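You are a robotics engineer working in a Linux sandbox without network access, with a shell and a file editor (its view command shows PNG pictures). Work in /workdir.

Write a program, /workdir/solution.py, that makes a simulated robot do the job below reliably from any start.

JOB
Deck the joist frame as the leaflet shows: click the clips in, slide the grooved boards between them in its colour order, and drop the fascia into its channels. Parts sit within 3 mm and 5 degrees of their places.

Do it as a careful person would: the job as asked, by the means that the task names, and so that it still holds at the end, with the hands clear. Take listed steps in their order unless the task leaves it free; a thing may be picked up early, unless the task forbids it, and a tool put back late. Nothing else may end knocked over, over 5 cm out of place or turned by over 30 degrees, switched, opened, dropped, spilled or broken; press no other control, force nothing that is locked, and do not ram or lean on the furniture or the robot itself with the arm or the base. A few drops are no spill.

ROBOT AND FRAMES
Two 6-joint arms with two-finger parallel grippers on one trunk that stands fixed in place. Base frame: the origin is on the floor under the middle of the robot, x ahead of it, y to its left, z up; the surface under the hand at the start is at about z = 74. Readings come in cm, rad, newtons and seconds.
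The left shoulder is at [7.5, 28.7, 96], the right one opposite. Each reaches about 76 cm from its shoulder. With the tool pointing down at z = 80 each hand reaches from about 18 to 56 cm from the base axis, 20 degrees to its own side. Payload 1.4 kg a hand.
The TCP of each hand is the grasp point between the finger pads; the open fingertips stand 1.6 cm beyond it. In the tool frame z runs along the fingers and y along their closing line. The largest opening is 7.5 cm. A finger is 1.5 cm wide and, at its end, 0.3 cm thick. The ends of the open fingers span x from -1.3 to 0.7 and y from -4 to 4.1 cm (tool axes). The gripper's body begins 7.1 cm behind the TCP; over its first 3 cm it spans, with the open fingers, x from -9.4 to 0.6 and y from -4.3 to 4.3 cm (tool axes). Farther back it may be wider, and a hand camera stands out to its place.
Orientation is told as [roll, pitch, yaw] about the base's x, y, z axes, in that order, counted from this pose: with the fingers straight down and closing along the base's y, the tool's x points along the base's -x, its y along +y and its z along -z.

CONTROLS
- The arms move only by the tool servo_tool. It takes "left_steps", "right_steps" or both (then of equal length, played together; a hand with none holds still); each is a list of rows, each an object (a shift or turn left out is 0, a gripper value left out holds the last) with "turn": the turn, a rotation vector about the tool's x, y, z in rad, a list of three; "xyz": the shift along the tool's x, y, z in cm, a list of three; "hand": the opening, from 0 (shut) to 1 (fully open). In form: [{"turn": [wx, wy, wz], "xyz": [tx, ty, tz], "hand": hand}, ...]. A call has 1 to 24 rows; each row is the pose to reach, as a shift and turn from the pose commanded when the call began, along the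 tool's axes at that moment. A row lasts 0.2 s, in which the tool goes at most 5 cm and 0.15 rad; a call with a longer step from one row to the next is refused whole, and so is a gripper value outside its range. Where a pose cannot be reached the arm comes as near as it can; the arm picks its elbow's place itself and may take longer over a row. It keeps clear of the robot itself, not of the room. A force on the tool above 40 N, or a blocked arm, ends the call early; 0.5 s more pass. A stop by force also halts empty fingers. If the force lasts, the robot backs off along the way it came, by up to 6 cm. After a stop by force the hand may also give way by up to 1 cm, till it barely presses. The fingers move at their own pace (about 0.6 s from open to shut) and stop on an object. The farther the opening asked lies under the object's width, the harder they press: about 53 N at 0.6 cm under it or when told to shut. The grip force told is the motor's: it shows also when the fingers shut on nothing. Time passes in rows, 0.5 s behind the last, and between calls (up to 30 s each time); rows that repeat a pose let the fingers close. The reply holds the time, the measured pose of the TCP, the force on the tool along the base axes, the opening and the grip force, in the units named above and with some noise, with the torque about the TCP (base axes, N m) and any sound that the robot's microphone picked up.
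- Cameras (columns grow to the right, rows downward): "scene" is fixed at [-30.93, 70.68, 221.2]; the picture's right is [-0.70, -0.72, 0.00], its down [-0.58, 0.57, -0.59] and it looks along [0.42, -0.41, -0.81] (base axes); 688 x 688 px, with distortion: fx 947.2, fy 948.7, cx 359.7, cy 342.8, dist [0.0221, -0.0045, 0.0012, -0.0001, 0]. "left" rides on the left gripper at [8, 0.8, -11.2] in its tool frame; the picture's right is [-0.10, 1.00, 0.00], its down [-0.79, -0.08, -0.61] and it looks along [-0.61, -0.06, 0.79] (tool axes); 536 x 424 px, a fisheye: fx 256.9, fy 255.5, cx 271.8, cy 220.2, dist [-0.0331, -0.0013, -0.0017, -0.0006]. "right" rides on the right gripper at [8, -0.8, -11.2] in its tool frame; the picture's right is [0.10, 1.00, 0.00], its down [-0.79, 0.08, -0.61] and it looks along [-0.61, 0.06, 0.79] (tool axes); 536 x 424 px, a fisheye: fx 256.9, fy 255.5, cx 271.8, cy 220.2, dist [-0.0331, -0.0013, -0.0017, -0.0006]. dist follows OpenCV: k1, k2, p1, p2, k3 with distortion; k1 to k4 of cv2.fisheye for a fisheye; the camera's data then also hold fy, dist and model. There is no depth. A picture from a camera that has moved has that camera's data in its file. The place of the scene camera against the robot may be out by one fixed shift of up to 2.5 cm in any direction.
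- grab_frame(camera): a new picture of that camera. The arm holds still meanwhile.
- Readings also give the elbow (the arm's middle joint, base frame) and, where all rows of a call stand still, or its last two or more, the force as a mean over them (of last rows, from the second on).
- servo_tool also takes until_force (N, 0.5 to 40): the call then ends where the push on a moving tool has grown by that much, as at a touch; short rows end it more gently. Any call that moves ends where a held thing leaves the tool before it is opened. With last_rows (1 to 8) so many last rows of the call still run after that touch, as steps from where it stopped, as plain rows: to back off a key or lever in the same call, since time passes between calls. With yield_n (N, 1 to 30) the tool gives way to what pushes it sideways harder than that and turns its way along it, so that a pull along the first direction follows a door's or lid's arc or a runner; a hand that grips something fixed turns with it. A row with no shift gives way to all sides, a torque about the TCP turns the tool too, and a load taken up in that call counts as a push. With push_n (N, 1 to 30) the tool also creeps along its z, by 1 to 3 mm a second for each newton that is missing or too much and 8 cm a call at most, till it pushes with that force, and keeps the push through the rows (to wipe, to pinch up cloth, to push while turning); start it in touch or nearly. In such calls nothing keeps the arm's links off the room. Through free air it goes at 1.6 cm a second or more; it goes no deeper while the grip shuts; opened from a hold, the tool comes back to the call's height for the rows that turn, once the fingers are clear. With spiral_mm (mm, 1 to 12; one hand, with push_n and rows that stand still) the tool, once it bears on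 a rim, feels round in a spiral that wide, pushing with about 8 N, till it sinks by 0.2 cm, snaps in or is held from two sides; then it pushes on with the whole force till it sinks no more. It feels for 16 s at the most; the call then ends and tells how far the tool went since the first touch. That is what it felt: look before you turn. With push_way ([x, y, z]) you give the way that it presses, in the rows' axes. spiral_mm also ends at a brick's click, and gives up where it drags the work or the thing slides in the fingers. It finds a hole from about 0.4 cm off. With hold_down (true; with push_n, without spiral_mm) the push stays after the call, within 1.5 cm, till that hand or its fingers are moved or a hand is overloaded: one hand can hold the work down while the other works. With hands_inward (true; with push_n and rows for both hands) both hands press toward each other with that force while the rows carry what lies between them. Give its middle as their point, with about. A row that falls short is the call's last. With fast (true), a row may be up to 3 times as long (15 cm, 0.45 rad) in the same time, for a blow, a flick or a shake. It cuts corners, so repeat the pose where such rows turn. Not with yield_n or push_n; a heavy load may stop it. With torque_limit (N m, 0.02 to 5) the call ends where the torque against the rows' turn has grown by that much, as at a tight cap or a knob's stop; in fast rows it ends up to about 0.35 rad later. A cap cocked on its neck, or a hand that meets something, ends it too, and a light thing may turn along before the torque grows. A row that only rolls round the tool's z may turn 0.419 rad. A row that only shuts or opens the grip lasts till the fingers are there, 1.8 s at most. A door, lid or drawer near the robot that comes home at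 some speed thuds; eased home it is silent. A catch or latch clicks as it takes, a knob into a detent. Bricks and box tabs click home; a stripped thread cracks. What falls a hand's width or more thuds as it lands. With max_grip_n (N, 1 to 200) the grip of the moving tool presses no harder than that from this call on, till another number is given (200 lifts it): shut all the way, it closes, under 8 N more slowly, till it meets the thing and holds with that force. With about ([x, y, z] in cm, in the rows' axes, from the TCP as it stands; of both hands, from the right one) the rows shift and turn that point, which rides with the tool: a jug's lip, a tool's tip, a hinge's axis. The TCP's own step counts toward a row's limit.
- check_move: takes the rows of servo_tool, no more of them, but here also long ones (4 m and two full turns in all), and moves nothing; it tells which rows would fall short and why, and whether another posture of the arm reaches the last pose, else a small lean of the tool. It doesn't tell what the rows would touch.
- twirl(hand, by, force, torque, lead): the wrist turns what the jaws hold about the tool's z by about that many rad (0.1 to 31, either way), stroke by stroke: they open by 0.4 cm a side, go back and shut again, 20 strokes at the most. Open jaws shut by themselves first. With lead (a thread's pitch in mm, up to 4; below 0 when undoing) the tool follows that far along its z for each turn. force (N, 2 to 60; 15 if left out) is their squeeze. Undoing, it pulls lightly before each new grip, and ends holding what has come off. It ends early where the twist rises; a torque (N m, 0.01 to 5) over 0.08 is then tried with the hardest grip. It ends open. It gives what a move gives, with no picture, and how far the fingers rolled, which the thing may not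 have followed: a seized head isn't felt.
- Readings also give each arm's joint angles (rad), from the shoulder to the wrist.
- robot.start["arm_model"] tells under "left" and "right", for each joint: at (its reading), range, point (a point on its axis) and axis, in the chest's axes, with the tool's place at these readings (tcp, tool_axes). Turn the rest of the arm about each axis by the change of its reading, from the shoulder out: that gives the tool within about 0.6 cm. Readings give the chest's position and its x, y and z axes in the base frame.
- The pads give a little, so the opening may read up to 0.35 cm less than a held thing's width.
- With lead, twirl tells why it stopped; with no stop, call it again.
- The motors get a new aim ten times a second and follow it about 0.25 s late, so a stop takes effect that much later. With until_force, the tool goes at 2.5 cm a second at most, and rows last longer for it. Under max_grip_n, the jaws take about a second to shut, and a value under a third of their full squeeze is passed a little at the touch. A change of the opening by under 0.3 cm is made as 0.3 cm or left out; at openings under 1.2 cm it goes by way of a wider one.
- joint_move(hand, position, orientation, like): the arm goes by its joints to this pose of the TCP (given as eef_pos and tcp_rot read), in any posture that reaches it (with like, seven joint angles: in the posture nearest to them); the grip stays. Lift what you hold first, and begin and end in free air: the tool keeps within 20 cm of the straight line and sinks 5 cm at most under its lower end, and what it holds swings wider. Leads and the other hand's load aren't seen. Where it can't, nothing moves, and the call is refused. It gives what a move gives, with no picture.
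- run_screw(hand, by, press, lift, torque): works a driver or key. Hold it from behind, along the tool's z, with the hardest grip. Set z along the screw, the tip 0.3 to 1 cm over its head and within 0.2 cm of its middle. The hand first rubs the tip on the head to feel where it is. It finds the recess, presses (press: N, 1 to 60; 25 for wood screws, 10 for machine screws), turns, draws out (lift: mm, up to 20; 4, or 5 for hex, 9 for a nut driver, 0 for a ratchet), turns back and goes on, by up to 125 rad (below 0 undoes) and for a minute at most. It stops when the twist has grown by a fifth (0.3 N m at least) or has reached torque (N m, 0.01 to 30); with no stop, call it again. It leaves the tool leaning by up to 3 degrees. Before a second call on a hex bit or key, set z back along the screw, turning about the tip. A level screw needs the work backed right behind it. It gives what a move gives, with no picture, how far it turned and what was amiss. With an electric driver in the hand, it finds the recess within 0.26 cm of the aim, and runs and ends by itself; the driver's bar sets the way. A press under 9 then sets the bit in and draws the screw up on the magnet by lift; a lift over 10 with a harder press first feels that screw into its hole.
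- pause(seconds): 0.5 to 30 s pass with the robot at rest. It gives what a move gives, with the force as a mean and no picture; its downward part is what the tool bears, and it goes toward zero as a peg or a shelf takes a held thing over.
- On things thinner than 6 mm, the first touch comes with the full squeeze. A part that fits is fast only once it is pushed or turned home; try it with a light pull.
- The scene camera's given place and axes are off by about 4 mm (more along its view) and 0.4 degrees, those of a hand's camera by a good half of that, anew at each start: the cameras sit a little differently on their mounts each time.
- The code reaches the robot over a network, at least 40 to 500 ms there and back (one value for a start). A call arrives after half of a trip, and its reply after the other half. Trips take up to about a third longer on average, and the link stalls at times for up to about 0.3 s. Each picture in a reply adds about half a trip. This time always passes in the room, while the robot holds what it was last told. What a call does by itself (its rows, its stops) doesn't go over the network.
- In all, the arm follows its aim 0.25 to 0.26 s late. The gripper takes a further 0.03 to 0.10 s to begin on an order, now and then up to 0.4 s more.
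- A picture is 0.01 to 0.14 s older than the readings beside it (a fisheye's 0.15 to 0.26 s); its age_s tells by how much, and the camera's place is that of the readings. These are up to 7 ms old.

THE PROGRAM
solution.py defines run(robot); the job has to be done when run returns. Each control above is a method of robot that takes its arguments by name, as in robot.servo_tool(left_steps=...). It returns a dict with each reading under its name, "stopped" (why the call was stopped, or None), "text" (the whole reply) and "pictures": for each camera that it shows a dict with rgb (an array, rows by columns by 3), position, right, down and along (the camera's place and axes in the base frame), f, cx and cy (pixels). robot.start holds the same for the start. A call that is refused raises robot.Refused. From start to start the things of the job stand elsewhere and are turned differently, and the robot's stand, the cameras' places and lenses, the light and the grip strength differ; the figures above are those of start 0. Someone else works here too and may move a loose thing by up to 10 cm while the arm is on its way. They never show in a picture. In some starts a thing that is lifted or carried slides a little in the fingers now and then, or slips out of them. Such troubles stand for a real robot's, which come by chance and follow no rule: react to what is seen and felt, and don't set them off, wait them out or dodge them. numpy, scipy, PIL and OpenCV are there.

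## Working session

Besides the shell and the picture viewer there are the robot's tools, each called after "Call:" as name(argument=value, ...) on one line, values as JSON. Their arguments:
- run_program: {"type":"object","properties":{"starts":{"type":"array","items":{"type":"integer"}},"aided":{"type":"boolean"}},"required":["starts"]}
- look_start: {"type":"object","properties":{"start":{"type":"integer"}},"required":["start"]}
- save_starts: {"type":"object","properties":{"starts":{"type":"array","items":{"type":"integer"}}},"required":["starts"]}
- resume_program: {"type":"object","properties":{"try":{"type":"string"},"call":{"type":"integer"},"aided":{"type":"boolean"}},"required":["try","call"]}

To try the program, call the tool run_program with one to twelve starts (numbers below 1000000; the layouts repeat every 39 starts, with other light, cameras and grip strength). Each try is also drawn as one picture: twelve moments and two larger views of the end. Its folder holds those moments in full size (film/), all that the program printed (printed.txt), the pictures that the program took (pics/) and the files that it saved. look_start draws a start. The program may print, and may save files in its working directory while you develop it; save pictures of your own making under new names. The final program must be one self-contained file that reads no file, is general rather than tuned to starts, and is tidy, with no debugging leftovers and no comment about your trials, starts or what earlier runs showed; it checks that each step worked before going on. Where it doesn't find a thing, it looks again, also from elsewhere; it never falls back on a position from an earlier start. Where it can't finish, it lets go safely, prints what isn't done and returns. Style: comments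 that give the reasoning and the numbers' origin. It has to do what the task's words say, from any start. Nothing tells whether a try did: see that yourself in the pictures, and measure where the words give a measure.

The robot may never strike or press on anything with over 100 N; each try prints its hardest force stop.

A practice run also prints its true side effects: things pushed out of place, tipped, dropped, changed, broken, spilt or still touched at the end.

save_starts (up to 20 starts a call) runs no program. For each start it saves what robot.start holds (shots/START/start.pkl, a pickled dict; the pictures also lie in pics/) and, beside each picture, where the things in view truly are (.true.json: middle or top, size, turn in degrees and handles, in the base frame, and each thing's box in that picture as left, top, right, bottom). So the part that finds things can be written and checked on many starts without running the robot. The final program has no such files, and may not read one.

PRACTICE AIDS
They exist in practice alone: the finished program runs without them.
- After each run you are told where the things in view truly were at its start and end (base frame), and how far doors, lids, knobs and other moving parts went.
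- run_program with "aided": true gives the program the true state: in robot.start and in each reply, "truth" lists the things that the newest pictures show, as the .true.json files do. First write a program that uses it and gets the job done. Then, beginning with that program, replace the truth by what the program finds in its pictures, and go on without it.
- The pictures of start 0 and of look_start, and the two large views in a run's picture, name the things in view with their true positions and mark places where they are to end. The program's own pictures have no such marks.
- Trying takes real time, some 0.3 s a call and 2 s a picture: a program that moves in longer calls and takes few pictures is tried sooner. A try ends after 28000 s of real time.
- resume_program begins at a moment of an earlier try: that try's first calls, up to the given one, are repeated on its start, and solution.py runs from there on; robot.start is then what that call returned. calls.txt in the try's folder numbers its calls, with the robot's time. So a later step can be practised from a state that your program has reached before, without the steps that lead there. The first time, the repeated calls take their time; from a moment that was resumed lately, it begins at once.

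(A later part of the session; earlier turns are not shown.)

```bash
cd /workdir && cat src/50_room.py src/60_clips.py
```

```text
# ---------------------------------------------------------------------------
# The work place: what is where
# ---------------------------------------------------------------------------

UP = np.array([0.0, 0.0, 1.0])
# Tool poses (x, y, z, lean) of the left hand from which its camera overlooks the table; the right
# hand's are their mirror images. The first one is also where a hand waits, out of the other's way.
LOOKOUTS = [(31, 27, 102, 22), (25, 27, 102, 0), (36, 10, 102, 22), (38, 40, 100, 25), (26, 8, 102, 0)]
# The fascia, 7.5 cm high, is the tallest thing on the table; fingers and load pass 2.5 cm over it.
CLEAR = TABLE + 10


class Room:
    """Both hands and all that they have seen. The frame is screwed down, so it anchors every pose."""

    def __init__(self, robot):
        self.left, self.right = self.hands = Hand(robot, 'left'), Hand(robot, 'right')
        self.frame = None
        self.holder = Thing('clip holder', (10, 16, 2), WOOD, (-0.05, 0.19, 0.33))
        self.fascia = Thing('fascia', (25.6, 1.6, 7.5), LIGHT, (0.55, 0.0, 0.0))
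        self.grey = Thing('grey board', BOARD, WARM, (-0.05, 0.06, 0.09), spread=0.05)
        self.beige = Thing('beige board', BOARD, WOOD, (0.15, 0.18, 0.37))
        self.red = Thing('red board', BOARD, RED, (-0.8, 0.65, 0.28), spread=0.18)
        self.loose = [self.fascia, self.red, self.holder, self.beige, self.grey]  # the plainest to see first
        self.seats = list(HOLDER_SEATS)   # of the holder, with a clip in them
        self.parked = []                  # slots in which a clip stands loose
        self.clicked = []                 # slots in which a clip is home
        self.laid = {}                    # lanes with a board, and how far it is from home

    def other(self, hand):
        return self.left if hand is self.right else self.right

    # -- getting about ------------------------------------------------------

    def clearance(self, hand, T, gap, but=()):
        """Least distance of the hand in this pose from the things on the table and the robot's platform."""
        balls = hand_hull(hand.mirror, gap)
        boxes = [(np.eye(4), PLATFORM_BOX), (self.frame, LEAFLET_BOX)]
        boxes += [(self.frame, box) for box in FRAME_BOXES if 'frame' not in but]
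        boxes += [(thing.T, box) for thing in self.loose if thing.T is not None and thing not in but
                  for box in [thing.box] + thing.solids]
        centres = apply(T, balls[:, :3])
        return min((distance_to_box(centres, place, box) - balls[:, 3]).min() for place, box in boxes)

    def travel(self, hand, target, gap=None, height=CLEAR + 2):
        """Up to `height` (of the TCP), across, and down to the target; the other hand makes way first."""
        other = self.other(hand)
        if norm(other.pose[:3, 3] - self.lookout(other)[:3, 3]) > 4:
            self.go(other, self.lookout(other))
        self.go(hand, target, gap, height)

    def go(self, hand, target, gap=None, height=CLEAR + 2):
        way = [target]
        if norm(hand.pose[:2, 3] - target[:2, 3]) > 3:
            way = [hand.drawn_in(shift(z=height - T[2, 3]) @ T) for T in (hand.pose, target) if T[2, 3] < height] + way
        if not hand.move(*way, gap=gap, rest=2):
            raise Setback(f'the {hand.side} arm was stopped on its way')
        # In free air the tool is within a centimetre of its true command, whatever a press has left over.
        if norm(hand.aim[:3, 3] - hand.reading[:3, 3]) > 1.0:
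            hand.aim = hand.reading

    def lookout(self, hand, index=0):
        x, y, z, lean = LOOKOUTS[index]
        return tool_at((x, -hand.mirror * y, z), lean)

    # -- the frame ----------------------------------------------------------

    def fittings(self, but=None):
        """Boxes round the clips and boards on the frame, `but` the board in this lane."""
        solids = [box for slot in self.parked + self.clicked for box in clip_solids(*slot)]
        return solids + [((-8.7 - short, 8.8 - short), (y - 2.95, y + 2.95), (-0.1, BOARD[2] + 0.1))
                         for y, short in self.laid.items() if y != but]

    def frame_edges(self):
        return frame_shape(self.fittings())

    def hide(self, view, camera, things):
        for thing in things:
            if thing.T is not None:
                view.cover(apply(inv(camera) @ thing.T, corners(thing.box)), 2)

    def spot_frame(self, hand, view):
        """The frame's pose before the camera, or None. The wrist may be tilted by 6 degrees from its reading."""
        shape, guesses = self.frame_edges(), []
        for roll in (-4, 0, 4):
            for pitch in (-4, 0, 4):
                camera = pose(hand.camera[:3, 3], (spin(roll, pitch) @ hand.camera)[:3, :3])
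                merit, T = sweep(view, camera, TABLE + FRAME_HEIGHT, shape, np.arange(-9, 10, 3))[0]
                guesses.append((merit, inv(camera) @ T))
        guesses.sort(key=lambda guess: -guess[0])
        fit = max((search(view, shape, T, (1.5, 1.5, 1.5, 3, 3, 3), 8) for _, T in guesses[:4]), key=Fit.hits)
        print('spot frame', fit.share, fit.count)  #DBG
        return fit.T if fit.share > 0.75 and fit.count > 150 else None

    def sight_frame(self, hand, view):
        """Correct the hand's pose by the frame in its picture; tells whether the frame showed."""
        shape = self.frame_edges()
        for starts in (1, 8):
            fit = search(view, shape, inv(hand.camera) @ self.frame, (1, 1, 1, 3, 3, 3), starts=starts)
            if fit.share > 0.85:
                break
        good = fit.share > 0.7 and fit.count > 50
        if good:
            hand.correct(self.frame @ inv(fit.T))
        print(f'   frame {fit.share:.2f}/{fit.count} offset {hand.offset} twist {np.degrees(rotvec(hand.twist))}')  #DBG
        return good

    def survey(self):
        """Calibrate both cameras and anchor the frame."""
        sightings = []
        for hand in self.hands:
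            self.go(hand, self.lookout(hand), FULL_GAP)
        for hand in self.hands:
            calibrated = False
            for index in range(len(LOOKOUTS)):
                if index:
                    self.travel(hand, self.lookout(hand, index))
                calibrated = calibrated or hand.calibrate()
                view = hand.look()
                seen = self.spot_frame(hand, view)
                if calibrated and seen is not None:
                    sightings.append((hand, view, inv(seen), hand.reading))
                    break
            else:
                raise Setback(f'the {hand.side} camera does not find the joist frame')
        # A hand's position reads far better than its turn, so the line between the hands gives the frame's heading.
        in_frame = np.array([(camera @ inv(hand.mount))[:2, 3] for hand, _, camera, _ in sightings])
        as_read = np.array([reading[:2, 3] for *_, reading in sightings])
        self.frame = spin(yaw=np.angle(complex(*(as_read[0] - as_read[1])) / complex(*(in_frame[0] - in_frame[1])), True))
        self.frame[:3, 3] = (*(as_read.mean(0) - self.frame[:2, :2] @ in_frame.mean(0)), TABLE + FRAME_HEIGHT)
        print('frame', show(self.frame))  #DBG
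        for hand, view, camera, reading in sightings:
            camera = self.frame @ camera
            hand.correct(camera, reading)
            # The commonest hue before the frame and beside it is the bare table's.
            top, seen = view.from_above(view.colour, camera, TABLE)
            off = np.abs(GRID - self.frame[:2, 3] + (4, 0))
            cells = top[seen & (off[..., 0] < 20) & (off[..., 1] < 36) & ((off[..., 0] > 13) | (off[..., 1] > 16))]
            hues = shade(cells)[:, 1:]
            alike = max((norm(hues - hue, axis=1) < 0.06 for hue in hues[::50]), key=np.sum)
            balance = np.median(cells[alike], 0) / MID
            hand.table_colour = hand.table_colour * balance
            view.colour /= balance
            print('table', hand.table_colour, alike.mean())  #DBG
        # The boards lie to the left of the frame, holder and fascia to its right.
        for hand, view, camera, _ in sightings[::-1]:
            self.spot(view, self.frame @ camera, [t for t in self.loose if (t.size == BOARD) == (hand is self.left)])

    # -- loose things -------------------------------------------------------

    def spot(self, view, camera, things):
        """Look all over one picture for these things."""
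        for box in FRAME_BOXES:
            view.cover(apply(inv(camera) @ self.frame, corners(box)), 0)
        self.hide(view, camera, self.loose)
        self.holder.solids = [box for seat in self.seats for box in clip_solids(*seat)]
        for thing in things:
            shape, likeness = thing.shape(), thing.likeness(view.colour).astype(np.float32)
            fits = [refine(view, thing.shape(inv(camera) @ T), inv(camera) @ T, (1, 1, 0.3, 1, 1, 4), (8, 6, 4, 3, 2, 2))
                    for _, T in sweep(view, camera, thing.height, shape, np.arange(-90, 90, 4), likeness, 4)]
            fits = [fit for fit in fits if thing.shows(view, fit, 0.6)]
            if fits:
                thing.rest_at(camera @ max(fits, key=Fit.hits).T)
                self.hide(view, camera, [thing])
                print('spotted', thing.name, show(thing.T))  #DBG

    def find(self, thing):
        """Go from lookout to lookout until the thing is seen."""
        hands = self.hands if thing.size == BOARD else self.hands[::-1]
        for hand, index in [(hand, index) for hand in hands for index in range(len(LOOKOUTS))]:
            if thing.T is not None:
                return
            self.travel(hand, self.lookout(hand, index), FULL_GAP)
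            view = hand.look()
            self.sight_frame(hand, view)
            self.spot(view, hand.camera, [thing])
        if thing.T is None:
            raise Setback(f'the {thing.name} is nowhere to be seen')

    def sight(self, hand, thing):
        """From close by: update where the thing lies, and the hand's tilt and height by it."""
        view = hand.look()
        if thing is self.fascia:
            # Seen end on, it is too narrow to tell tilt and height. The frame does, where it shows.
            self.sight_frame(hand, view)
            fit = track(view, thing.size, inv(hand.camera) @ thing.T, (3, 1, 0.03, 0.1, 0.1, 3))
        else:
            guess = inv(hand.camera) @ thing.T
            for starts in (1, 8):
                fit = search(view, thing.shape(guess), guess, (1, 1, 0.7, 2, 2, 4), starts=starts)
                if fit.share > 0.9:
                    break
        if not thing.shows(view, fit, 0.35, 0.6 if thing is self.fascia else 0.75):
            thing.T = None
            raise Setback(f'the {thing.name} is not where it was')
        if thing is not self.fascia:
            hand.correct(levelled(hand.camera, fit.T, thing.height))
        thing.rest_at(hand.camera @ fit.T)
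        print('   at', show(thing.T), 'twist', np.degrees(rotvec(hand.twist)))  #DBG


# ---------------------------------------------------------------------------
# Clips
# ---------------------------------------------------------------------------

FINGERTIP = shift(0.6, 0, 1.6)  # its corner on the camera's side, the lowest point of a leaning finger
# The fingertips pinch the fin just above the wings, which end 1.34 cm up, and a little before its middle.
CLIP_GRIP, CLIP_GAP = (-0.35, 0, 1.5), 1.7
CLIP_LEANS = (30, 25, 35, 20, 40, 15, 45, 50)
SLOTS = [(x, y) for x in (JOIST_X, -JOIST_X) for y in SLOT_YS]  # the leaflet's order: far joist first


def clip_grasp(place, lean, above=0.0):
    return place @ shift(z=above) @ tool_at(CLIP_GRIP, lean) @ inv(FINGERTIP)


def between_pads(T):
    """A held thing's pose in tool axes as the pads leave it: centred, and turned about the closing line only."""
    return shift(T[0, 3], 0, T[2, 3]) @ spin(pitch=np.degrees(np.arctan2(T[0, 2], T[2, 2])))


def facing_away(T):
    """Of a symmetric thing's two headings, the one that points away from the robot."""
    return T @ spin(yaw=180) if T[0, 0] < 0 else T


class Clipper:
    """Takes clips from the holder by their fins and clicks them into the joists."""

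    def __init__(self, room):
        self.room = room

    def slot_pose(self, slot):
        return self.room.frame @ shift(*slot)

    def seat_pose(self, seat):
        return facing_away(self.room.holder.T @ shift(*seat))

    def grips(self, place, hands, but):
        """The (hand, lean) pairs that can stand over this place and at it, with what each costs."""
        costs = {}
        for hand in hands:
            for lean in CLIP_LEANS:
                low = clip_grasp(place, lean)
                if self.room.clearance(hand, low, CLIP_GAP, but) > 1.0 and hand.reaches(low) and \
                        hand.reaches(clip_grasp(place, lean, 3.5)):
                    # Much lean flattens the camera's view, and a stretched arm is soft.
                    costs[hand, lean] = abs(lean - 28) / 10 + 6 * max(0, 1.0 - hand.arm.solve(hand.as_read(low))[2])
        return costs

    def route(self, slot):
        """The next hop (source, hand, lean, target) of a clip on its way to this slot.

        Where no hand reaches both ends, the clip is first stood loose in a free slot, there to be taken anew.
        """
        room = self.room
        free = {s: self.grips(self.slot_pose(s), room.hands, ['frame']) for s in SLOTS if s not in room.clicked}
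        if room.parked:
            sources = {('slot', s): free[s] for s in room.parked}
        else:
            room.find(room.holder)
            sources = {('seat', s): self.grips(self.seat_pose(s), room.hands, [room.holder]) for s in room.seats}

        def hops(first, second):
            return [(first[grip] + second[grip], grip) for grip in first if grip in second]

        options = []
        for source, grips in sources.items():
            options += [(cost, source, *grip, slot) for cost, grip in hops(grips, free[slot])]
            for relay in free:
                onward = [cost for cost, _ in hops(free[relay], free[slot])]
                if relay != slot and relay not in room.parked and onward:
                    extra = min(onward) + (5 if relay[0] == slot[0] else 9)
                    options += [(cost + extra, source, *grip, relay) for cost, grip in hops(grips, free[relay])]
        if not options:
            raise Setback('no hand can bring a clip to its slot')
        return min(options, key=lambda option: option[0])[1:]

    def take(self, source, hand, lean):
        """Pull a clip out of the holder or a slot; gives its pose in tool axes."""
        room, (kind, spot) = self.room, source

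        def place():
            return self.seat_pose(spot) if kind == 'seat' else self.slot_pose(spot) @ shift(z=0.1)

        def sight():
            if kind == 'seat':
                room.sight(hand, room.holder)
            elif not room.sight_frame(hand, hand.look()):
                raise Setback('the frame does not show')

        room.travel(hand, hand.drawn_in(clip_grasp(place(), lean, 5 if kind == 'seat' else 4)), CLIP_GAP)
        sight()
        # Line up 0.8 cm over the fin's top, then come down astride it.
        for _ in range(2):
            hand.settle(clip_grasp(place(), lean, 1.8), 0.15, above=0.3)
            sight()
            if norm((clip_grasp(place(), lean) - hand.pose)[:2, 3]) < 0.25:
                break
        hand.settle(clip_grasp(place(), lean), 0.25, 3, 0.2)
        print('  grasp off', show(inv(place()) @ hand.pose @ FINGERTIP))  #DBG
        hand.grip(0)
        sight()
        held = between_pads(inv(hand.pose) @ place())
        print('  held', show(held), 'tip', show(inv(held) @ FINGERTIP))  #DBG
        if not 0.35 < hand.gap < 0.9:
            hand.grip(CLIP_GAP)
            hand.slide(4 * UP)
            raise Setback('the fingers missed the fin')
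        (room.seats if kind == 'seat' else room.parked).remove(spot)
        room.holder.solids = [box for seat in room.seats for box in clip_solids(*seat)]
        hand.slide(3 * UP, pace=0.9, rest=0)
        return held

    def sight_held(self, hand, held):
        """Picture of frame and held clip: corrects the hand and gives the clip's pose in tool axes."""
        view, to_camera = hand.look(), inv(hand.mount)
        fit = refine(view, silhouette(view, to_camera @ held, CLIP_PARTS), to_camera @ held,
                     (0.08, 0.03, 0.08, 0.5, 2, 0.5), (4, 3, 2, 2))
        print(f'   clip {fit.share:.2f}/{fit.count} moved {show(inv(held) @ hand.mount @ fit.T)}')  #DBG
        if fit.share > 0.6:
            held = hand.mount @ fit.T
        view.cover(apply(to_camera @ held, corners(CLIP_BOX)), 2)
        if not self.room.sight_frame(hand, view):
            raise Setback('the frame does not show')
        return held

    def set(self, hand, held, slot, click):
        """Stand the held clip in a slot, and push it home if it is to stay there."""
        room, place = self.room, self.slot_pose(slot)

        def tool(above):
            return place @ shift(z=above) @ inv(held)

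        room.travel(hand, hand.drawn_in(tool(4.5)), height=CLEAR + 4)
        held = self.sight_held(hand, held)
        for attempt in range(3):
            for _ in range(3):
                hand.settle(tool(CLIP_TENON + 0.45), 0.08)
                held = self.sight_held(hand, held)
                off = (inv(place) @ hand.pose @ held)[:3, 3]
                print('  over slot', show(inv(place) @ hand.pose @ held))  #DBG
                if norm(off[:2]) < 0.12:
                    break
            # Unclicked, the clip stands 0.2 cm high. On the rim, this command makes a push of about 6 N.
            hand.slide(-(off[2] + 0.3) * UP, pace=0.5)
            if (inv(place) @ hand.pose @ held)[2, 3] > 0.7:
                hand.press(-UP, 3, spiral_mm=4)
            print('  in slot', show(inv(place) @ hand.pose @ held))  #DBG
            if (inv(place) @ hand.pose @ held)[2, 3] < 0.7:
                break
            hand.slide(2 * UP)
        else:
            raise Setback('the clip does not find its slot')
        snapped = False
        for force in (22, 30):  # it takes 15 to 18 N
            if click and not snapped:
                hand.send([shift(z=-0.5 * row) @ hand.aim for row in range(1, 25)], until_force=force)
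                snapped = hand.told('snap')
        hand.grip(CLIP_GAP)
        hand.slide(3 * UP - hand.pose[:3, 2], pace=1.5)
        (room.clicked if snapped else room.parked).append(slot)

    def fill(self):
        for slot in SLOTS:
            while slot not in self.room.clicked:
                source, hand, lean, target = self.route(slot)
                print('HOP', source, hand.side, lean, target)  #DBG
                self.set(hand, self.take(source, hand, lean), target, target == slot)
                mark(self.room)  #DBG
```

```bash
cd /workdir && cat src/65_watch.py src/70_porter.py src/75_boards.py src/89_dev.py x6.py x5.py
```

```text
# ---------------------------------------------------------------------------
# One hand watches the other's work
# ---------------------------------------------------------------------------

WATCH_GAP = 1.5  # nearly shut, the watcher's fingers hide least
# Tool poses from which to watch: frame x, distance to the work's side, height over the frame, lean, turn to the work.
POSTS = list(itertools.product(range(-30, 7, 4), (11, 15, 19, 23), (9, 13, 17, 21), (5, 20, 35), (0, 20, 40, 60, 80)))


class Watcher:
    """The idle hand's camera. The working hand's own is blind to the far end of a long part, and cannot tell
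    where it is to a millimetre; part and frame in one picture from the side do.
    """

    def __init__(self, room, worker, thing):
        self.room, self.worker, self.hand, self.thing = room, worker, room.other(worker), thing

    def blocks(self, camera, tool, gap, lane=None):
        return [(inv(camera) @ tool, hand_boxes(gap)),
                (inv(camera) @ self.room.frame, self.room.fittings(lane) + FRAME_SOLIDS)]

    def choose_post(self, places, tools, gap):
        """The post with the best sight of the thing at these places, well clear of the worker at these tool poses."""
        room, hand, thing = self.room, self.hand, self.thing
        view, edges = hand.view(hand.first_picture, WATCH_GAP), room.frame_edges()
        side = (inv(room.frame) @ places[0])[1, 3]
        rated = []
        for x, y, z, lean, yaw in POSTS:
            T = room.frame @ tool_at((x, side - hand.mirror * y, z), lean, hand.mirror * yaw)
            camera, merit = T @ hand.mount, np.inf
            if not view.sees(view.project(apply(inv(camera), [place[:3, 3] for place in places]))).any():
                continue
            for place, tool in zip(places, tools):
                view.blocks = self.blocks(camera, tool, gap)
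                before = inv(camera) @ place
                seen = view.shows(apply(before, box_outline(thing.size, before).points)).mean()
                ends = view.shows(apply(before, corners(thing.box))).reshape(2, 4).any(1).mean()
                view.blocks = [view.blocks[0], (before, [thing.box])]
                frame = edges.outline(view, inv(camera) @ room.frame)[2].sum()
                # Accuracy goes with what is in sight, both ends above all, and with nearness; a flat view blurs the top.
                way = (camera - place)[:3, 3]
                merit = min(merit, seen * ends * np.sqrt(frame) * min(way[2] / norm(way), 0.7) / norm(way))
            rated.append((merit, T))
        for merit, T in sorted(rated, key=lambda post: -post[0]):
            own = np.vstack([apply(T, corners(box)) for box in hand_boxes(WATCH_GAP)])
            apart = min(min(distance_to_box(own, tool, box).min() for box in hand_boxes(gap)) for tool in tools)
            apart = min([apart] + [distance_to_box(apply(tool, corners(box)), T, mine).min()
                                   for tool in tools for box in hand_boxes(gap) for mine in hand_boxes(WATCH_GAP)])
            if apart > 4 and hand.strain(T) < 1.5 and room.clearance(hand, T, WATCH_GAP) > 2.5:
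                print(f'POST {merit:.3f} apart {apart:.1f}', (inv(room.frame) @ T)[:3, 3] - (0, side, 0), 'lean', round(np.degrees(np.arccos(-T[2, 2]))), 'yaw', round(heading(T @ pose(R=DOWN))))  #DBG
                return T
        raise Setback(f'the {hand.side} hand finds no place to watch from')

    def take_post(self, places, tools, gap):
        self.room.go(self.hand, self.choose_post(places, tools, gap), WATCH_GAP)

    def measure(self, guess, slack, lane=None):
        """The thing's pose, or None if it is not about there."""
        room, hand, thing = self.room, self.hand, self.thing
        view = hand.look()
        worker = self.blocks(hand.camera, self.worker.pose, self.worker.gap)[0]
        view.blocks = [worker, (inv(hand.camera) @ guess, [grown(thing.box, 0.5)])]
        if not room.sight_frame(hand, view):
            raise Setback('the frame does not show')
        view.blocks = self.blocks(hand.camera, self.worker.pose, self.worker.gap, lane)
        fit = track(view, thing.size, inv(hand.camera) @ guess, slack)
        print(f'   watch {fit.share:.2f}/{fit.count} off {show(inv(guess) @ hand.camera @ fit.T)}')  #DBG
        LOG[-1].update(held=fit.T, size=thing.size, blocks=view.blocks, camera=hand.camera, guess=guess, slack=slack, frame=room.frame, fittings=room.fittings())  #DBG
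        return hand.camera @ fit.T if fit.share > 0.6 and fit.count > 30 else None


# ---------------------------------------------------------------------------
# Picking up and setting down the long parts
# ---------------------------------------------------------------------------

# The table round the frame, less 3 cm at its edges, and the strip before the frame that the boards are fed along.
BENCH = ((-25.5, 12.5), (-46, 37))
FEED_STRIP = ((-25, -10), (-9.2, 9.2), (-FRAME_HEIGHT, 5))
SPOTS = [shift(x, y, -FRAME_HEIGHT) @ spin(yaw=yaw)
         for x in range(-24, 12, 3) for y in range(-42, 37, 3) for yaw in range(0, 180, 30)]


def grasp(behind, depth, lean):
    """Tool pose in a long thing's axes: across its width, with the fingertips this deep under its top."""
    return tool_at((-behind, 0, -depth), lean) @ inv(FINGERTIP)


class Porter:
    """Brings a board or the fascia into a hand that can also do what comes next with it.

    `grasps` are (cost, tool pose in the thing's axes); a way is a hand and the index of a grasp.
    """

    def __init__(self, room, thing, grasps):
        self.room, self.thing, self.grasps = room, thing, grasps
        self.gap = min(thing.size[1] + 2.0, 7.1)
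        self.all_ways = [(hand, k) for hand in room.hands for k in range(len(grasps))]
        self.hand = self.held = None

    def ways(self, places, among=None, flips=(0, 180), but=()):
        """The ways that can hold the thing in all these places and lift it off the first: {way: (cost, flip)}."""
        found = {}
        for hand, k in self.all_ways if among is None else among:
            cost, tool = self.grasps[k]
            for flip in flips:
                tools = [place @ spin(yaw=flip) @ tool for place in places]
                tools.append(shift(z=4) @ tools[0])
                strain = 0
                for T in tools:
                    strain += hand.strain(T) / len(tools)
                    if strain == np.inf:
                        break
                else:
                    spare = min(self.room.clearance(hand, T, self.gap, (self.thing, *but)) for T in tools)
                    if spare > 0.4:
                        found[hand, k] = min(found.get((hand, k), (np.inf,)), (cost + strain + 3 * max(0, 1.5 - spare), flip))
        return found

    def free_spots(self, keep_clear=()):
        """Places on the table with 2.5 cm of room all round, the nearest first."""
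        room, thing = self.room, self.thing
        boxes = [(room.frame, box) for box in FRAME_BOXES + list(keep_clear)]
        boxes += [(other.T, other.box) for other in room.loose if other is not thing and other.T is not None]
        outline, spots = thing.shape().points - (0, 0, 1.5), []
        for spot in SPOTS:
            spot = shift(z=thing.size[2]) @ spot
            plan = apply(spot, outline)[:, :2]
            if np.all(plan.min(0) > np.array(BENCH)[:, 0]) and np.all(plan.max(0) < np.array(BENCH)[:, 1]) and \
                    all(distance_to_box(apply(room.frame @ spot, outline) * (1, 1, 0) + (0, 0, TABLE + 1), T, box).min() > 2.5
                        for T, box in boxes):
                spots.append(room.frame @ spot)
        return sorted(spots, key=lambda T: norm((T - thing.T)[:2, 3]) + 8 * abs(np.sin(np.radians(heading(inv(T) @ thing.T)))))

    def relocate(self, onward, keep_clear=()):
        """Move the thing to the nearest free spot from which one of the `onward` ways can take it."""
        here = self.ways([self.thing.T])
        for spot in self.free_spots(keep_clear) if here else []:
            there = self.ways([spot], here) if self.ways([spot], onward) else {}
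            if there:
                way = min(there, key=lambda way: here[way][0] + there[way][0])
                print('RELOCATE', self.thing.name, way[0].side, way[1], show(inv(self.room.frame) @ spot))  #DBG
                self.pick(way, here[way][1])
                return self.put(spot @ spin(yaw=there[way][1]))
        raise Setback(f'no hand can move the {self.thing.name} to a better place')

    def fetch(self, onward):
        """Pick the thing up in one of the `onward` ways, if need be after moving it; gives that way's flip."""
        for _ in range(2):
            self.room.find(self.thing)
            here = self.ways([self.thing.T], onward)
            if here:
                way = min(here, key=lambda way: here[way][0] + onward[way][0])
                print('FETCH', self.thing.name, way[0].side, way[1], here[way], onward[way])  #DBG
                self.pick(way, here[way][1])
                return onward[way][1]
            self.relocate(onward)
        raise Setback(f'the {self.thing.name} lies out of reach')

    def pick(self, way, flip):
        room, thing = self.room, self.thing
        hand, tool = way[0], self.grasps[way[1]][1]
        thing.T = thing.T @ spin(yaw=flip)
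        astride = -(tool @ FINGERTIP)[2, 3]
        if thing is room.fascia:
            # The wrist's error changes with its quarter turn, so it is measured anew beside the frame.
            room.travel(hand, hand.drawn_in(pose(apply(room.frame, (-15, 0, 14)), (thing.T @ tool)[:3, :3])), self.gap)
            room.sight_frame(hand, hand.look())
        room.travel(hand, hand.drawn_in(shift(z=astride + 4) @ thing.T @ tool), self.gap)
        room.sight(hand, thing)
        # Line up 1 cm over its top, then come down astride it.
        for _ in range(2):
            hand.settle(shift(z=astride + 1) @ thing.T @ tool, 0.15, above=0.4)
            room.sight(hand, thing)
            if norm((thing.T @ tool - hand.pose)[:2, 3]) < 0.3:
                break
        hand.settle(thing.T @ tool, 0.3, 2, 0.25)
        held = inv(hand.pose) @ thing.T
        print('  grasp off', show(inv(held) @ inv(tool)))  #DBG
        hand.grip(0)
        self.hand, self.held = hand, between_pads(held)
        if not self.holds():
            self.let_go()
            raise Setback(f'the fingers missed the {thing.name}')
        thing.T = None
        hand.slide(3 * UP, pace=1.2, rest=0)

    def holds(self):
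        return abs(self.hand.gap - self.thing.size[1]) < 0.6

    def tool(self, place):
        """Where the tool is when the held thing is at this place."""
        return place @ inv(self.held)

    def sight_held(self):
        """Picture of the held thing, which may have slid in the fingers, and of the frame if that shows."""
        hand, thing, to_camera = self.hand, self.thing, inv(self.hand.mount)
        view = hand.look()
        fit = track(view, thing.size, to_camera @ self.held, (0.5, 0.04, 0.4, 0.3, 3, 0.3))
        print(f'   held {fit.share:.2f}/{fit.count} moved {show(inv(self.held) @ hand.mount @ fit.T)}')  #DBG
        LOG[-1]['held'] = fit.T  #DBG
        if fit.share > 0.6:
            self.held = hand.mount @ fit.T
        view.cover(apply(to_camera @ self.held, corners(thing.box)), 2)
        return self.room.sight_frame(hand, view)

    def carry(self, place):
        """Bring the held thing here, with its underside passing 3 cm over all else."""
        hand = self.hand
        hang = self.tool(place)[2, 3] - place[2, 3] + self.thing.size[2]
        self.room.travel(hand, hand.drawn_in(self.tool(place)), height=CLEAR + 0.5 + hang)

    def put(self, spot):
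        self.carry(shift(z=3) @ spot)
        self.hand.settle(self.tool(shift(z=1) @ spot), 0.4, 2, 0.3)
        # The arm hangs back by half a centimetre; a command 0.8 cm too deep sets the thing down with about 1 N.
        self.hand.slide((spot[2, 3] - (self.hand.pose @ self.held)[2, 3] - 0.8) * UP, pace=0.6)
        print('  put', show(inv(spot) @ self.hand.pose @ self.held))  #DBG
        self.thing.rest_at(self.hand.pose @ self.held)
        self.let_go()

    def let_go(self):
        self.hand.grip(self.gap)
        self.hand.slide(5 * UP, pace=1.5)
        self.hand = self.held = None


# ---------------------------------------------------------------------------
# Boards
# ---------------------------------------------------------------------------

LANES = (6.4, 0.0, -6.4)
# Where a board's nose is (frame x): before the near joist, before the far one, and well between the far clips.
NOSE_NEAR, NOSE_FAR, NOSE_FED = -7.3, 2.0, 5.2
# Held 7 cm behind its middle, it gets that far while the fingers are still short of the other boards.
BOARD_GRASPS = [(abs(lean - 22) / 10, grasp(7, 2.0, lean)) for lean in range(0, 50, 5)]
# Nearer its middle a board is easier to get at, but it must then be put down and taken anew.
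SPARE_GRASPS = [(2, grasp(behind, 2.0, lean)) for behind in (3.5, 0) for lean in (0, 15, 30, 45)]
FASCIA_GRASPS = [(abs(lean - 15) / 10 + behind / 3, grasp(behind, 2.5, lean)) for behind in (0, 3) for lean in range(0, 50, 5)]
PUSH_GAP = 3.4  # both fingers bear on the board's end, between its grooves


def pushing(lean):
    """Tool pose, from the top edge of a board's tail, at which the fingers touch it with their tips 1.7 cm deep."""
    tool = tool_at((0, 0, -1.7), lean) @ inv(FINGERTIP)
    knuckle, root = apply(tool, FINGER_OUTLINES[1][0][1:] * np.array([1, 0, 1]))
    return shift(-max(knuckle[0], np.interp(0, (knuckle[2], root[2]), (knuckle[0], root[0])))) @ tool


class Decker:
    """Feeds a board into its lane and pushes it against the back stop."""

    def __init__(self, room, board, lane):
        self.room, self.board, self.lane = room, board, lane
        self.porter = Porter(room, board, BOARD_GRASPS + SPARE_GRASPS)

    def place(self, nose, above=0.0):
        return self.room.frame @ shift(nose - BOARD[0] / 2, self.lane, BOARD[2] + above)

    def feeding_ways(self):
        among = [(hand, k) for hand in self.room.hands for k in range(len(BOARD_GRASPS))]
        return self.porter.ways([self.place(NOSE_NEAR), self.place(NOSE_FED)], among, (0,), ['frame'])

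    def nose(self):
        """The held board's nose (amid its lower edge): along the lane, off its middle and over the joists."""
        T = inv(self.room.frame) @ self.porter.hand.pose @ self.porter.held
        print('  board', show(T), 'nose', apply(T, (BOARD[0] / 2, 0, -BOARD[2])) - (0, self.lane, 0))  #DBG
        return apply(T, (BOARD[0] / 2, 0, -BOARD[2])) - (0, self.lane, 0)

    def line_up(self, nose, above):
        porter = self.porter
        for _ in range(3):
            porter.hand.settle(porter.tool(self.place(nose, above)), 0.1, 2, 0.1, 0.008)
            porter.sight_held()
            if np.all(np.abs(self.nose() - (nose, 0, above)) < (0.3, 0.12, 0.15)):
                break

    def along(self, x=0.0, y=0.0, z=0.0, **options):
        self.porter.hand.slide(self.room.frame[:3, :3] @ (x, y, z), **{'pace': 0.8, **options})

    def feed(self):
        porter = self.porter
        porter.fetch(self.feeding_ways())
        hand = porter.hand
        porter.sight_held()
        # From over the frame the camera sees enough of it to correct the hand; further back it does not.
        porter.carry(self.place(NOSE_FED, 5))
        porter.sight_held()
        porter.carry(self.place(NOSE_NEAR - 1, 3))
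        self.line_up(NOSE_NEAR, 0.5)
        mark(self.room, 'near')  #DBG
        # The joist stands 6 mm proud of the clips: up to their wings, down onto that ledge, and in.
        self.along(x=1.2)
        self.nose()  #DBG
        self.along(z=-1.0)
        self.nose()  #DBG
        self.along(x=2.0)
        if self.nose()[0] < -5:
            raise Setback('the board does not enter the near clips')
        self.line_up(NOSE_FAR, 0.1)
        self.along(x=NOSE_FED - NOSE_FAR)
        if self.nose()[0] < 4.3:
            raise Setback('the board does not enter the far clips')
        self.room.laid[self.lane] = STOP_X - self.nose()[0]
        hand.grip(BOARD[1] + 0.6)
        self.along(x=-2.0, z=4.0, pace=1.5)
        return hand

    def sight_laid(self, hand):
        """Measure how far the board in the lane is from home."""
        room, view = self.room, hand.look()
        room.sight_frame(hand, view)
        guess = self.place(STOP_X - room.laid[self.lane])
        solids = [np.array(box) - (inv(room.frame) @ guess)[:3, 3:] for slot in room.clicked for box in clip_solids(*slot)]
        fit = track(view, BOARD, inv(hand.camera) @ guess, (0.7, 0.06, 0.06, 0.2, 0.2, 0.3), solids)
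        T = inv(room.frame) @ hand.camera @ fit.T
        print(f'  laid {fit.share:.2f}/{fit.count}', show(T))  #DBG
        LOG[-1]['held'] = fit.T  #DBG
        room.laid[self.lane] = STOP_X - BOARD[0] / 2 - T[0, 3]

    def push_home(self, hand):
        room = self.room

        def tool(lean, short, above=0.0):
            return self.place(STOP_X - BOARD[0] - short, above) @ shift(BOARD[0] / 2) @ pushing(lean)

        # At a lean of 40 degrees the fingers' front edges stand upright; the more lean, the less they press down.
        for lean in range(35, -1, -5):
            poses = [tool(lean, room.laid[self.lane] + 1.2, 4), tool(lean, room.laid[self.lane] + 1.2), tool(lean, -1.5)]
            if all(hand.reaches(T) and room.clearance(hand, T, PUSH_GAP, ['frame']) > 0.8 for T in poses):
                break
        room.travel(hand, poses[0], PUSH_GAP)
        self.sight_laid(hand)
        hand.settle(tool(lean, room.laid[self.lane] + 1.0), 0.3, 2, 0.3)
        # A command 1.5 cm beyond the stop presses with 5 N or more.
        hand.slide((tool(lean, -1.5) - hand.pose)[:3, 3], pace=0.8)
        print('  pushed', lean, show(inv(tool(lean, 0)) @ hand.pose), (hand.pose - tool(lean, 0))[:3, 3])  #DBG
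        room.laid[self.lane] = 0.0
        hand.move(tool(lean, 1.0), tool(lean, 2.5, 9), pace=3, rest=2)
        self.sight_laid(hand)


import glob, io, os, sys, time, traceback  #DBG
class Counter:  #DBG
    def __init__(s, robot): s.robot, s.n, s.start, s.t, s.marks, s.truth = robot, 0, robot.start, 0, [], None  #DBG
    def __getattr__(s, name):  #DBG
        if name == 'Refused': return s.robot.Refused  #DBG
        def call(**k):  #DBG
            s.n += 1; r = getattr(s.robot, name)(**k); s.last = name; s.t = r.get('time_s', s.t); s.truth = r.get('truth', s.truth); return r  #DBG
        return call  #DBG
class Pk(pickle.Pickler):  #DBG
    def persistent_id(s, o): return 'robot' if isinstance(o, Counter) else ('cls:' + o.__name__ if isinstance(o, type) and globals().get(o.__name__) is o and o.__name__ not in ('Rotation',) else None)  #DBG
def mark(room, label=''):  #DBG
    c = room.left.robot  #DBG
    if c.last != 'servo_tool': return  #DBG
    for h in room.hands: h.reply = {k: v for k, v in h.reply.items() if k != 'pictures'}  #DBG
    Pk(open(f'ck_{c.t:.1f}.pkl', 'wb')).dump((c.n, room)); print(f'MARK {label} call {c.n} t {c.t}')  #DBG
def load_room(path, c):  #DBG
    class U(pickle.Unpickler):  #DBG
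        def persistent_load(s, p): return c if p == 'robot' else globals()[p[4:]]  #DBG
    return U(open(path, 'rb')).load()  #DBG
def dev_room(robot):  #DBG
    c = Counter(robot); t = robot.start['time_s']  #DBG
    if t == 0: return Room(c)  #DBG
    start = os.getcwd().split('_start')[-1]  #DBG
    c.n, room = load_room(sorted(glob.glob(f'/workdir/runs/*_start{start}/ck_{t:.1f}.pkl'))[-1], c)  #DBG
    class Fresh: start = pickle.load(open('/workdir/shots/4/start.pkl', 'rb'))  #DBG
    fresh = Room(Fresh)  #DBG
    for a, b in [(room, fresh)] + list(zip(room.hands, fresh.hands)) + list(zip(room.loose, fresh.loose)):  #DBG
        for k, v in vars(b).items(): vars(a).setdefault(k, v)  #DBG
    for h in room.hands: h.note(robot.start)  #DBG
    return room  #DBG
def dev_run(robot, job):  #DBG
    out = sys.stdout; sys.stdout = open('trace.txt', 'w', buffering=1); t0 = time.time()  #DBG
    try: job(dev_room(robot))  #DBG
    except Exception: traceback.print_exc(file=sys.stdout); print(traceback.format_exc()[-600:], file=out)  #DBG
    finally:  #DBG
        sys.stdout = out; pickle.dump(LOG, open('log.pkl', 'wb'))  #DBG
        print(''.join(l for l in open('trace.txt') if l.startswith('!')), f'{len(LOG)} pics {time.time() - t0:.0f}s')  #DBG
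def job(room):
    room.laid=dict(room.laid or {})
    F=Porter(room,room.fascia,FASCIA_GRASPS)
    goal=F.ways([room.frame@shift(-9.4,0,2.5)@spin(yaw=90),room.frame@shift(-9.4,0,8)@spin(yaw=90)],but=['frame'])
    if distance_to_box(apply(room.fascia.T,room.fascia.shape().points),room.frame,FEED_STRIP).min()<2: F.relocate(goal,[FEED_STRIP])
    mark(room,'fascia aside')
    for b,l in zip((room.grey,room.beige,room.red),LANES):
        if l in room.laid: continue
        d=Decker(room,b,l); h=d.feed(); d.push_home(h); room.go(h,room.lookout(h)); mark(room,b.name)
def run(robot): dev_run(robot,job)
def job(room):
    if room.frame is None: room.survey()
    Clipper(room).fill()
    for h in room.hands: room.go(h,room.lookout(h))
    mark(room)
def run(robot): dev_run(robot,job)
```

```bash
cd /workdir; cat plan.py lay.py dv.py tr.py
```

```text
from lay import *
import core,time,sys
class R:
    def __init__(s,i): s.start=pickle.load(open(f'shots/{i}/start.pkl','rb'))
def mkroom(i):
    room=Room(R(i)); room.frame=frame_of(i)[0] if i!=38 else shift(53.3,0,79); D=things(i)
    for k,t in dict(grey=room.grey,beige=room.beige,red=room.red,white=room.fascia,clip=room.holder).items(): t.T=D.get(k)
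    return room
def lean(T): return round(np.degrees(np.arccos(-T[2,2])))
def fake(p,out):
    def pick(way,flip): out.append(f'{way[0].side[0]}{lean(p.grasps[way[1]][1])}/{way[1]}')
    def put(spot): out.append(f'->{(inv(p.room.frame)@spot)[:2,3].round()}@{heading(spot):.0f}'); p.thing.T=spot
    p.pick,p.put=pick,put
if __name__=='__main__':
  import io,contextlib
  for i in range(39):
    room=mkroom(i); out=[]; t0=time.time()
    with contextlib.redirect_stdout(io.StringIO()):
      try:
        F=Porter(room,room.fascia,FASCIA_GRASPS); fake(F,out)
        goal=F.ways([room.frame@shift(-9.4,0,2.5)@spin(yaw=90),room.frame@shift(-9.4,0,8)@spin(yaw=90)],but=['frame'])
        if distance_to_box(apply(room.fascia.T,room.fascia.shape().points),room.frame,FEED_STRIP).min()<2: out.append('F:'); F.relocate(goal,[FEED_STRIP])
        for b,l in zip((room.grey,room.beige,room.red),LANES):
            d=Decker(room,b,l); fake(d.porter,out); out.append('|'); d.porter.fetch(d.feeding_ways()); b.T=None
        out.append('| F'); F.fetch(goal)
      except Setback as e: out.append(str(e))
    print(i,room.frame[:2,3],' '.join(out),f'{time.time()-t0:.0f}s')
from core import *
from tr import truth
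import json
out=pickle.load(open('co2.pkl','rb')); fp=pickle.load(open('fpos.pkl','rb'))
def frame_of(i):
    x,y=(out[i,'left'][1][:2,3] if (i,'left') in out else fp[i])
    return shift(round((x-43.3)/5)*5+43.3,round(y/5)*5,79),(i,'left') in out,(x,y)
def things(i):
    D={}
    for t in truth(i):
        for k in ('grey groo','beige groo','red groo','white fas','clip hol'):
            if t['name'].startswith(k): D[k.split()[0]]=shift(*t['centre'][:2],t['foot_top_z'][1])@spin(yaw=t['yaw']+(0 if k[0]=='w' else 90))
    return D
if __name__=='__main__':
  for i in range(39):
    F,ok,xy=frame_of(i); D=things(i)
    pts=np.array([(x,y,0) for x in np.linspace(-12.8,12.8,60) for y in (-.8,.8)])
    P=apply(inv(F)@D['white'],pts)
    d=distance_to_box(P*(1,1,0),np.eye(4),((-25,-7),(-9.2,9.2),(-1,1))).min()
    d2=distance_to_box(P*(1,1,0),np.eye(4),((-38,-25),(-9.2,9.2),(-1,1))).min()
    print(i,F[:2,3],ok,np.array(xy),'fascia to lanes',round(d,1),round(d2,1), {k:(inv(F)@v)[:2,3].round(0).tolist() for k,v in D.items()})
from core import *
from PIL import Image
from lib import sheet
def getlog(run): return pickle.load(open(f'runs/{run}/log.pkl','rb'))
class FakeRobot:
    def __init__(s,l): s.l=l
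    def grab_frame(s,camera): return {'pictures':{camera:s.l['picture']}}
def mkview(l,**kw):
    h=Hand.__new__(Hand); h.robot=FakeRobot(l); h.side=l['side']; h.mirror=1 if h.side=='right' else -1; h.mount=l['mount']; h.table_colour=l.get('white',np.full(3,128.)); h.gap=l['gap']; h.reading=l['reading']; h.offset=np.zeros(3); h.twist=np.eye(3); h.reply={'time_s':0}; h.given_mount=inv(l['reading'])@camera_pose(l['picture'])
    import io,contextlib
    with contextlib.redirect_stdout(io.StringIO()): v=h.look(**kw)
    return v
def overlay(v,items,box=None,k=3,g=1.4,mask=False,label=None):
    im=(255*(v.rgb/255.)**(1/g)).astype(np.uint8)
    if mask: im[v.free==0]=(im[v.free==0]*.6+np.array([0,0,100])*.4).astype(np.uint8)
    im=cv2.resize(im,None,fx=k,fy=k,interpolation=cv2.INTER_CUBIC)
    for shape,T in items:
        px,n,seen=shape.outline(v,T)
        for (u,w),s in zip(px,seen):
            if abs(u)<2000 and abs(w)<2000: cv2.circle(im,(int((u+.5)*k),int((w+.5)*k)),1,(0,255,255) if s else (255,0,0),-1)
    if box is not None: im=im[int(box[1]*k):int(box[3]*k),int(box[0]*k):int(box[2]*k)]
    im=np.ascontiguousarray(im[::-1,::-1])
    if label is not None: cv2.putText(im,str(label),(5,20),0,.6,(0,0,255),2)
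    return im
import json,pickle,numpy as np
def truth(i):
    T={}
    for c in ['scene','left','right']:
        for t in json.load(open(f'shots/{i}/pics/000_{c}.true.json'))['things']:
            T[(t['name'],tuple(t['centre']))]=t
    return list(T.values())
if __name__=='__main__':
  for i in range(42):
    T=truth(i)
    d=pickle.load(open(f'shots/{i}/start.pkl','rb'))
    s=f'{i:2d} '
    for n in ['grey','beige','red','white','clip holder']:
        for t in T:
            if t['name'].startswith(n): s+=f"{n[:4]} {t['centre'][0]:5.1f},{t['centre'][1]:5.1f},{t['centre'][2]:4.1f} {t['yaw']:5.0f} | "
    names=set(t['name'] for t in T)
    print(s,len(T),d['left_eef_pos'],d['right_eef_pos'], [n for n in names if not any(k in n for k in ['grooved','fascia','clip'])])
```

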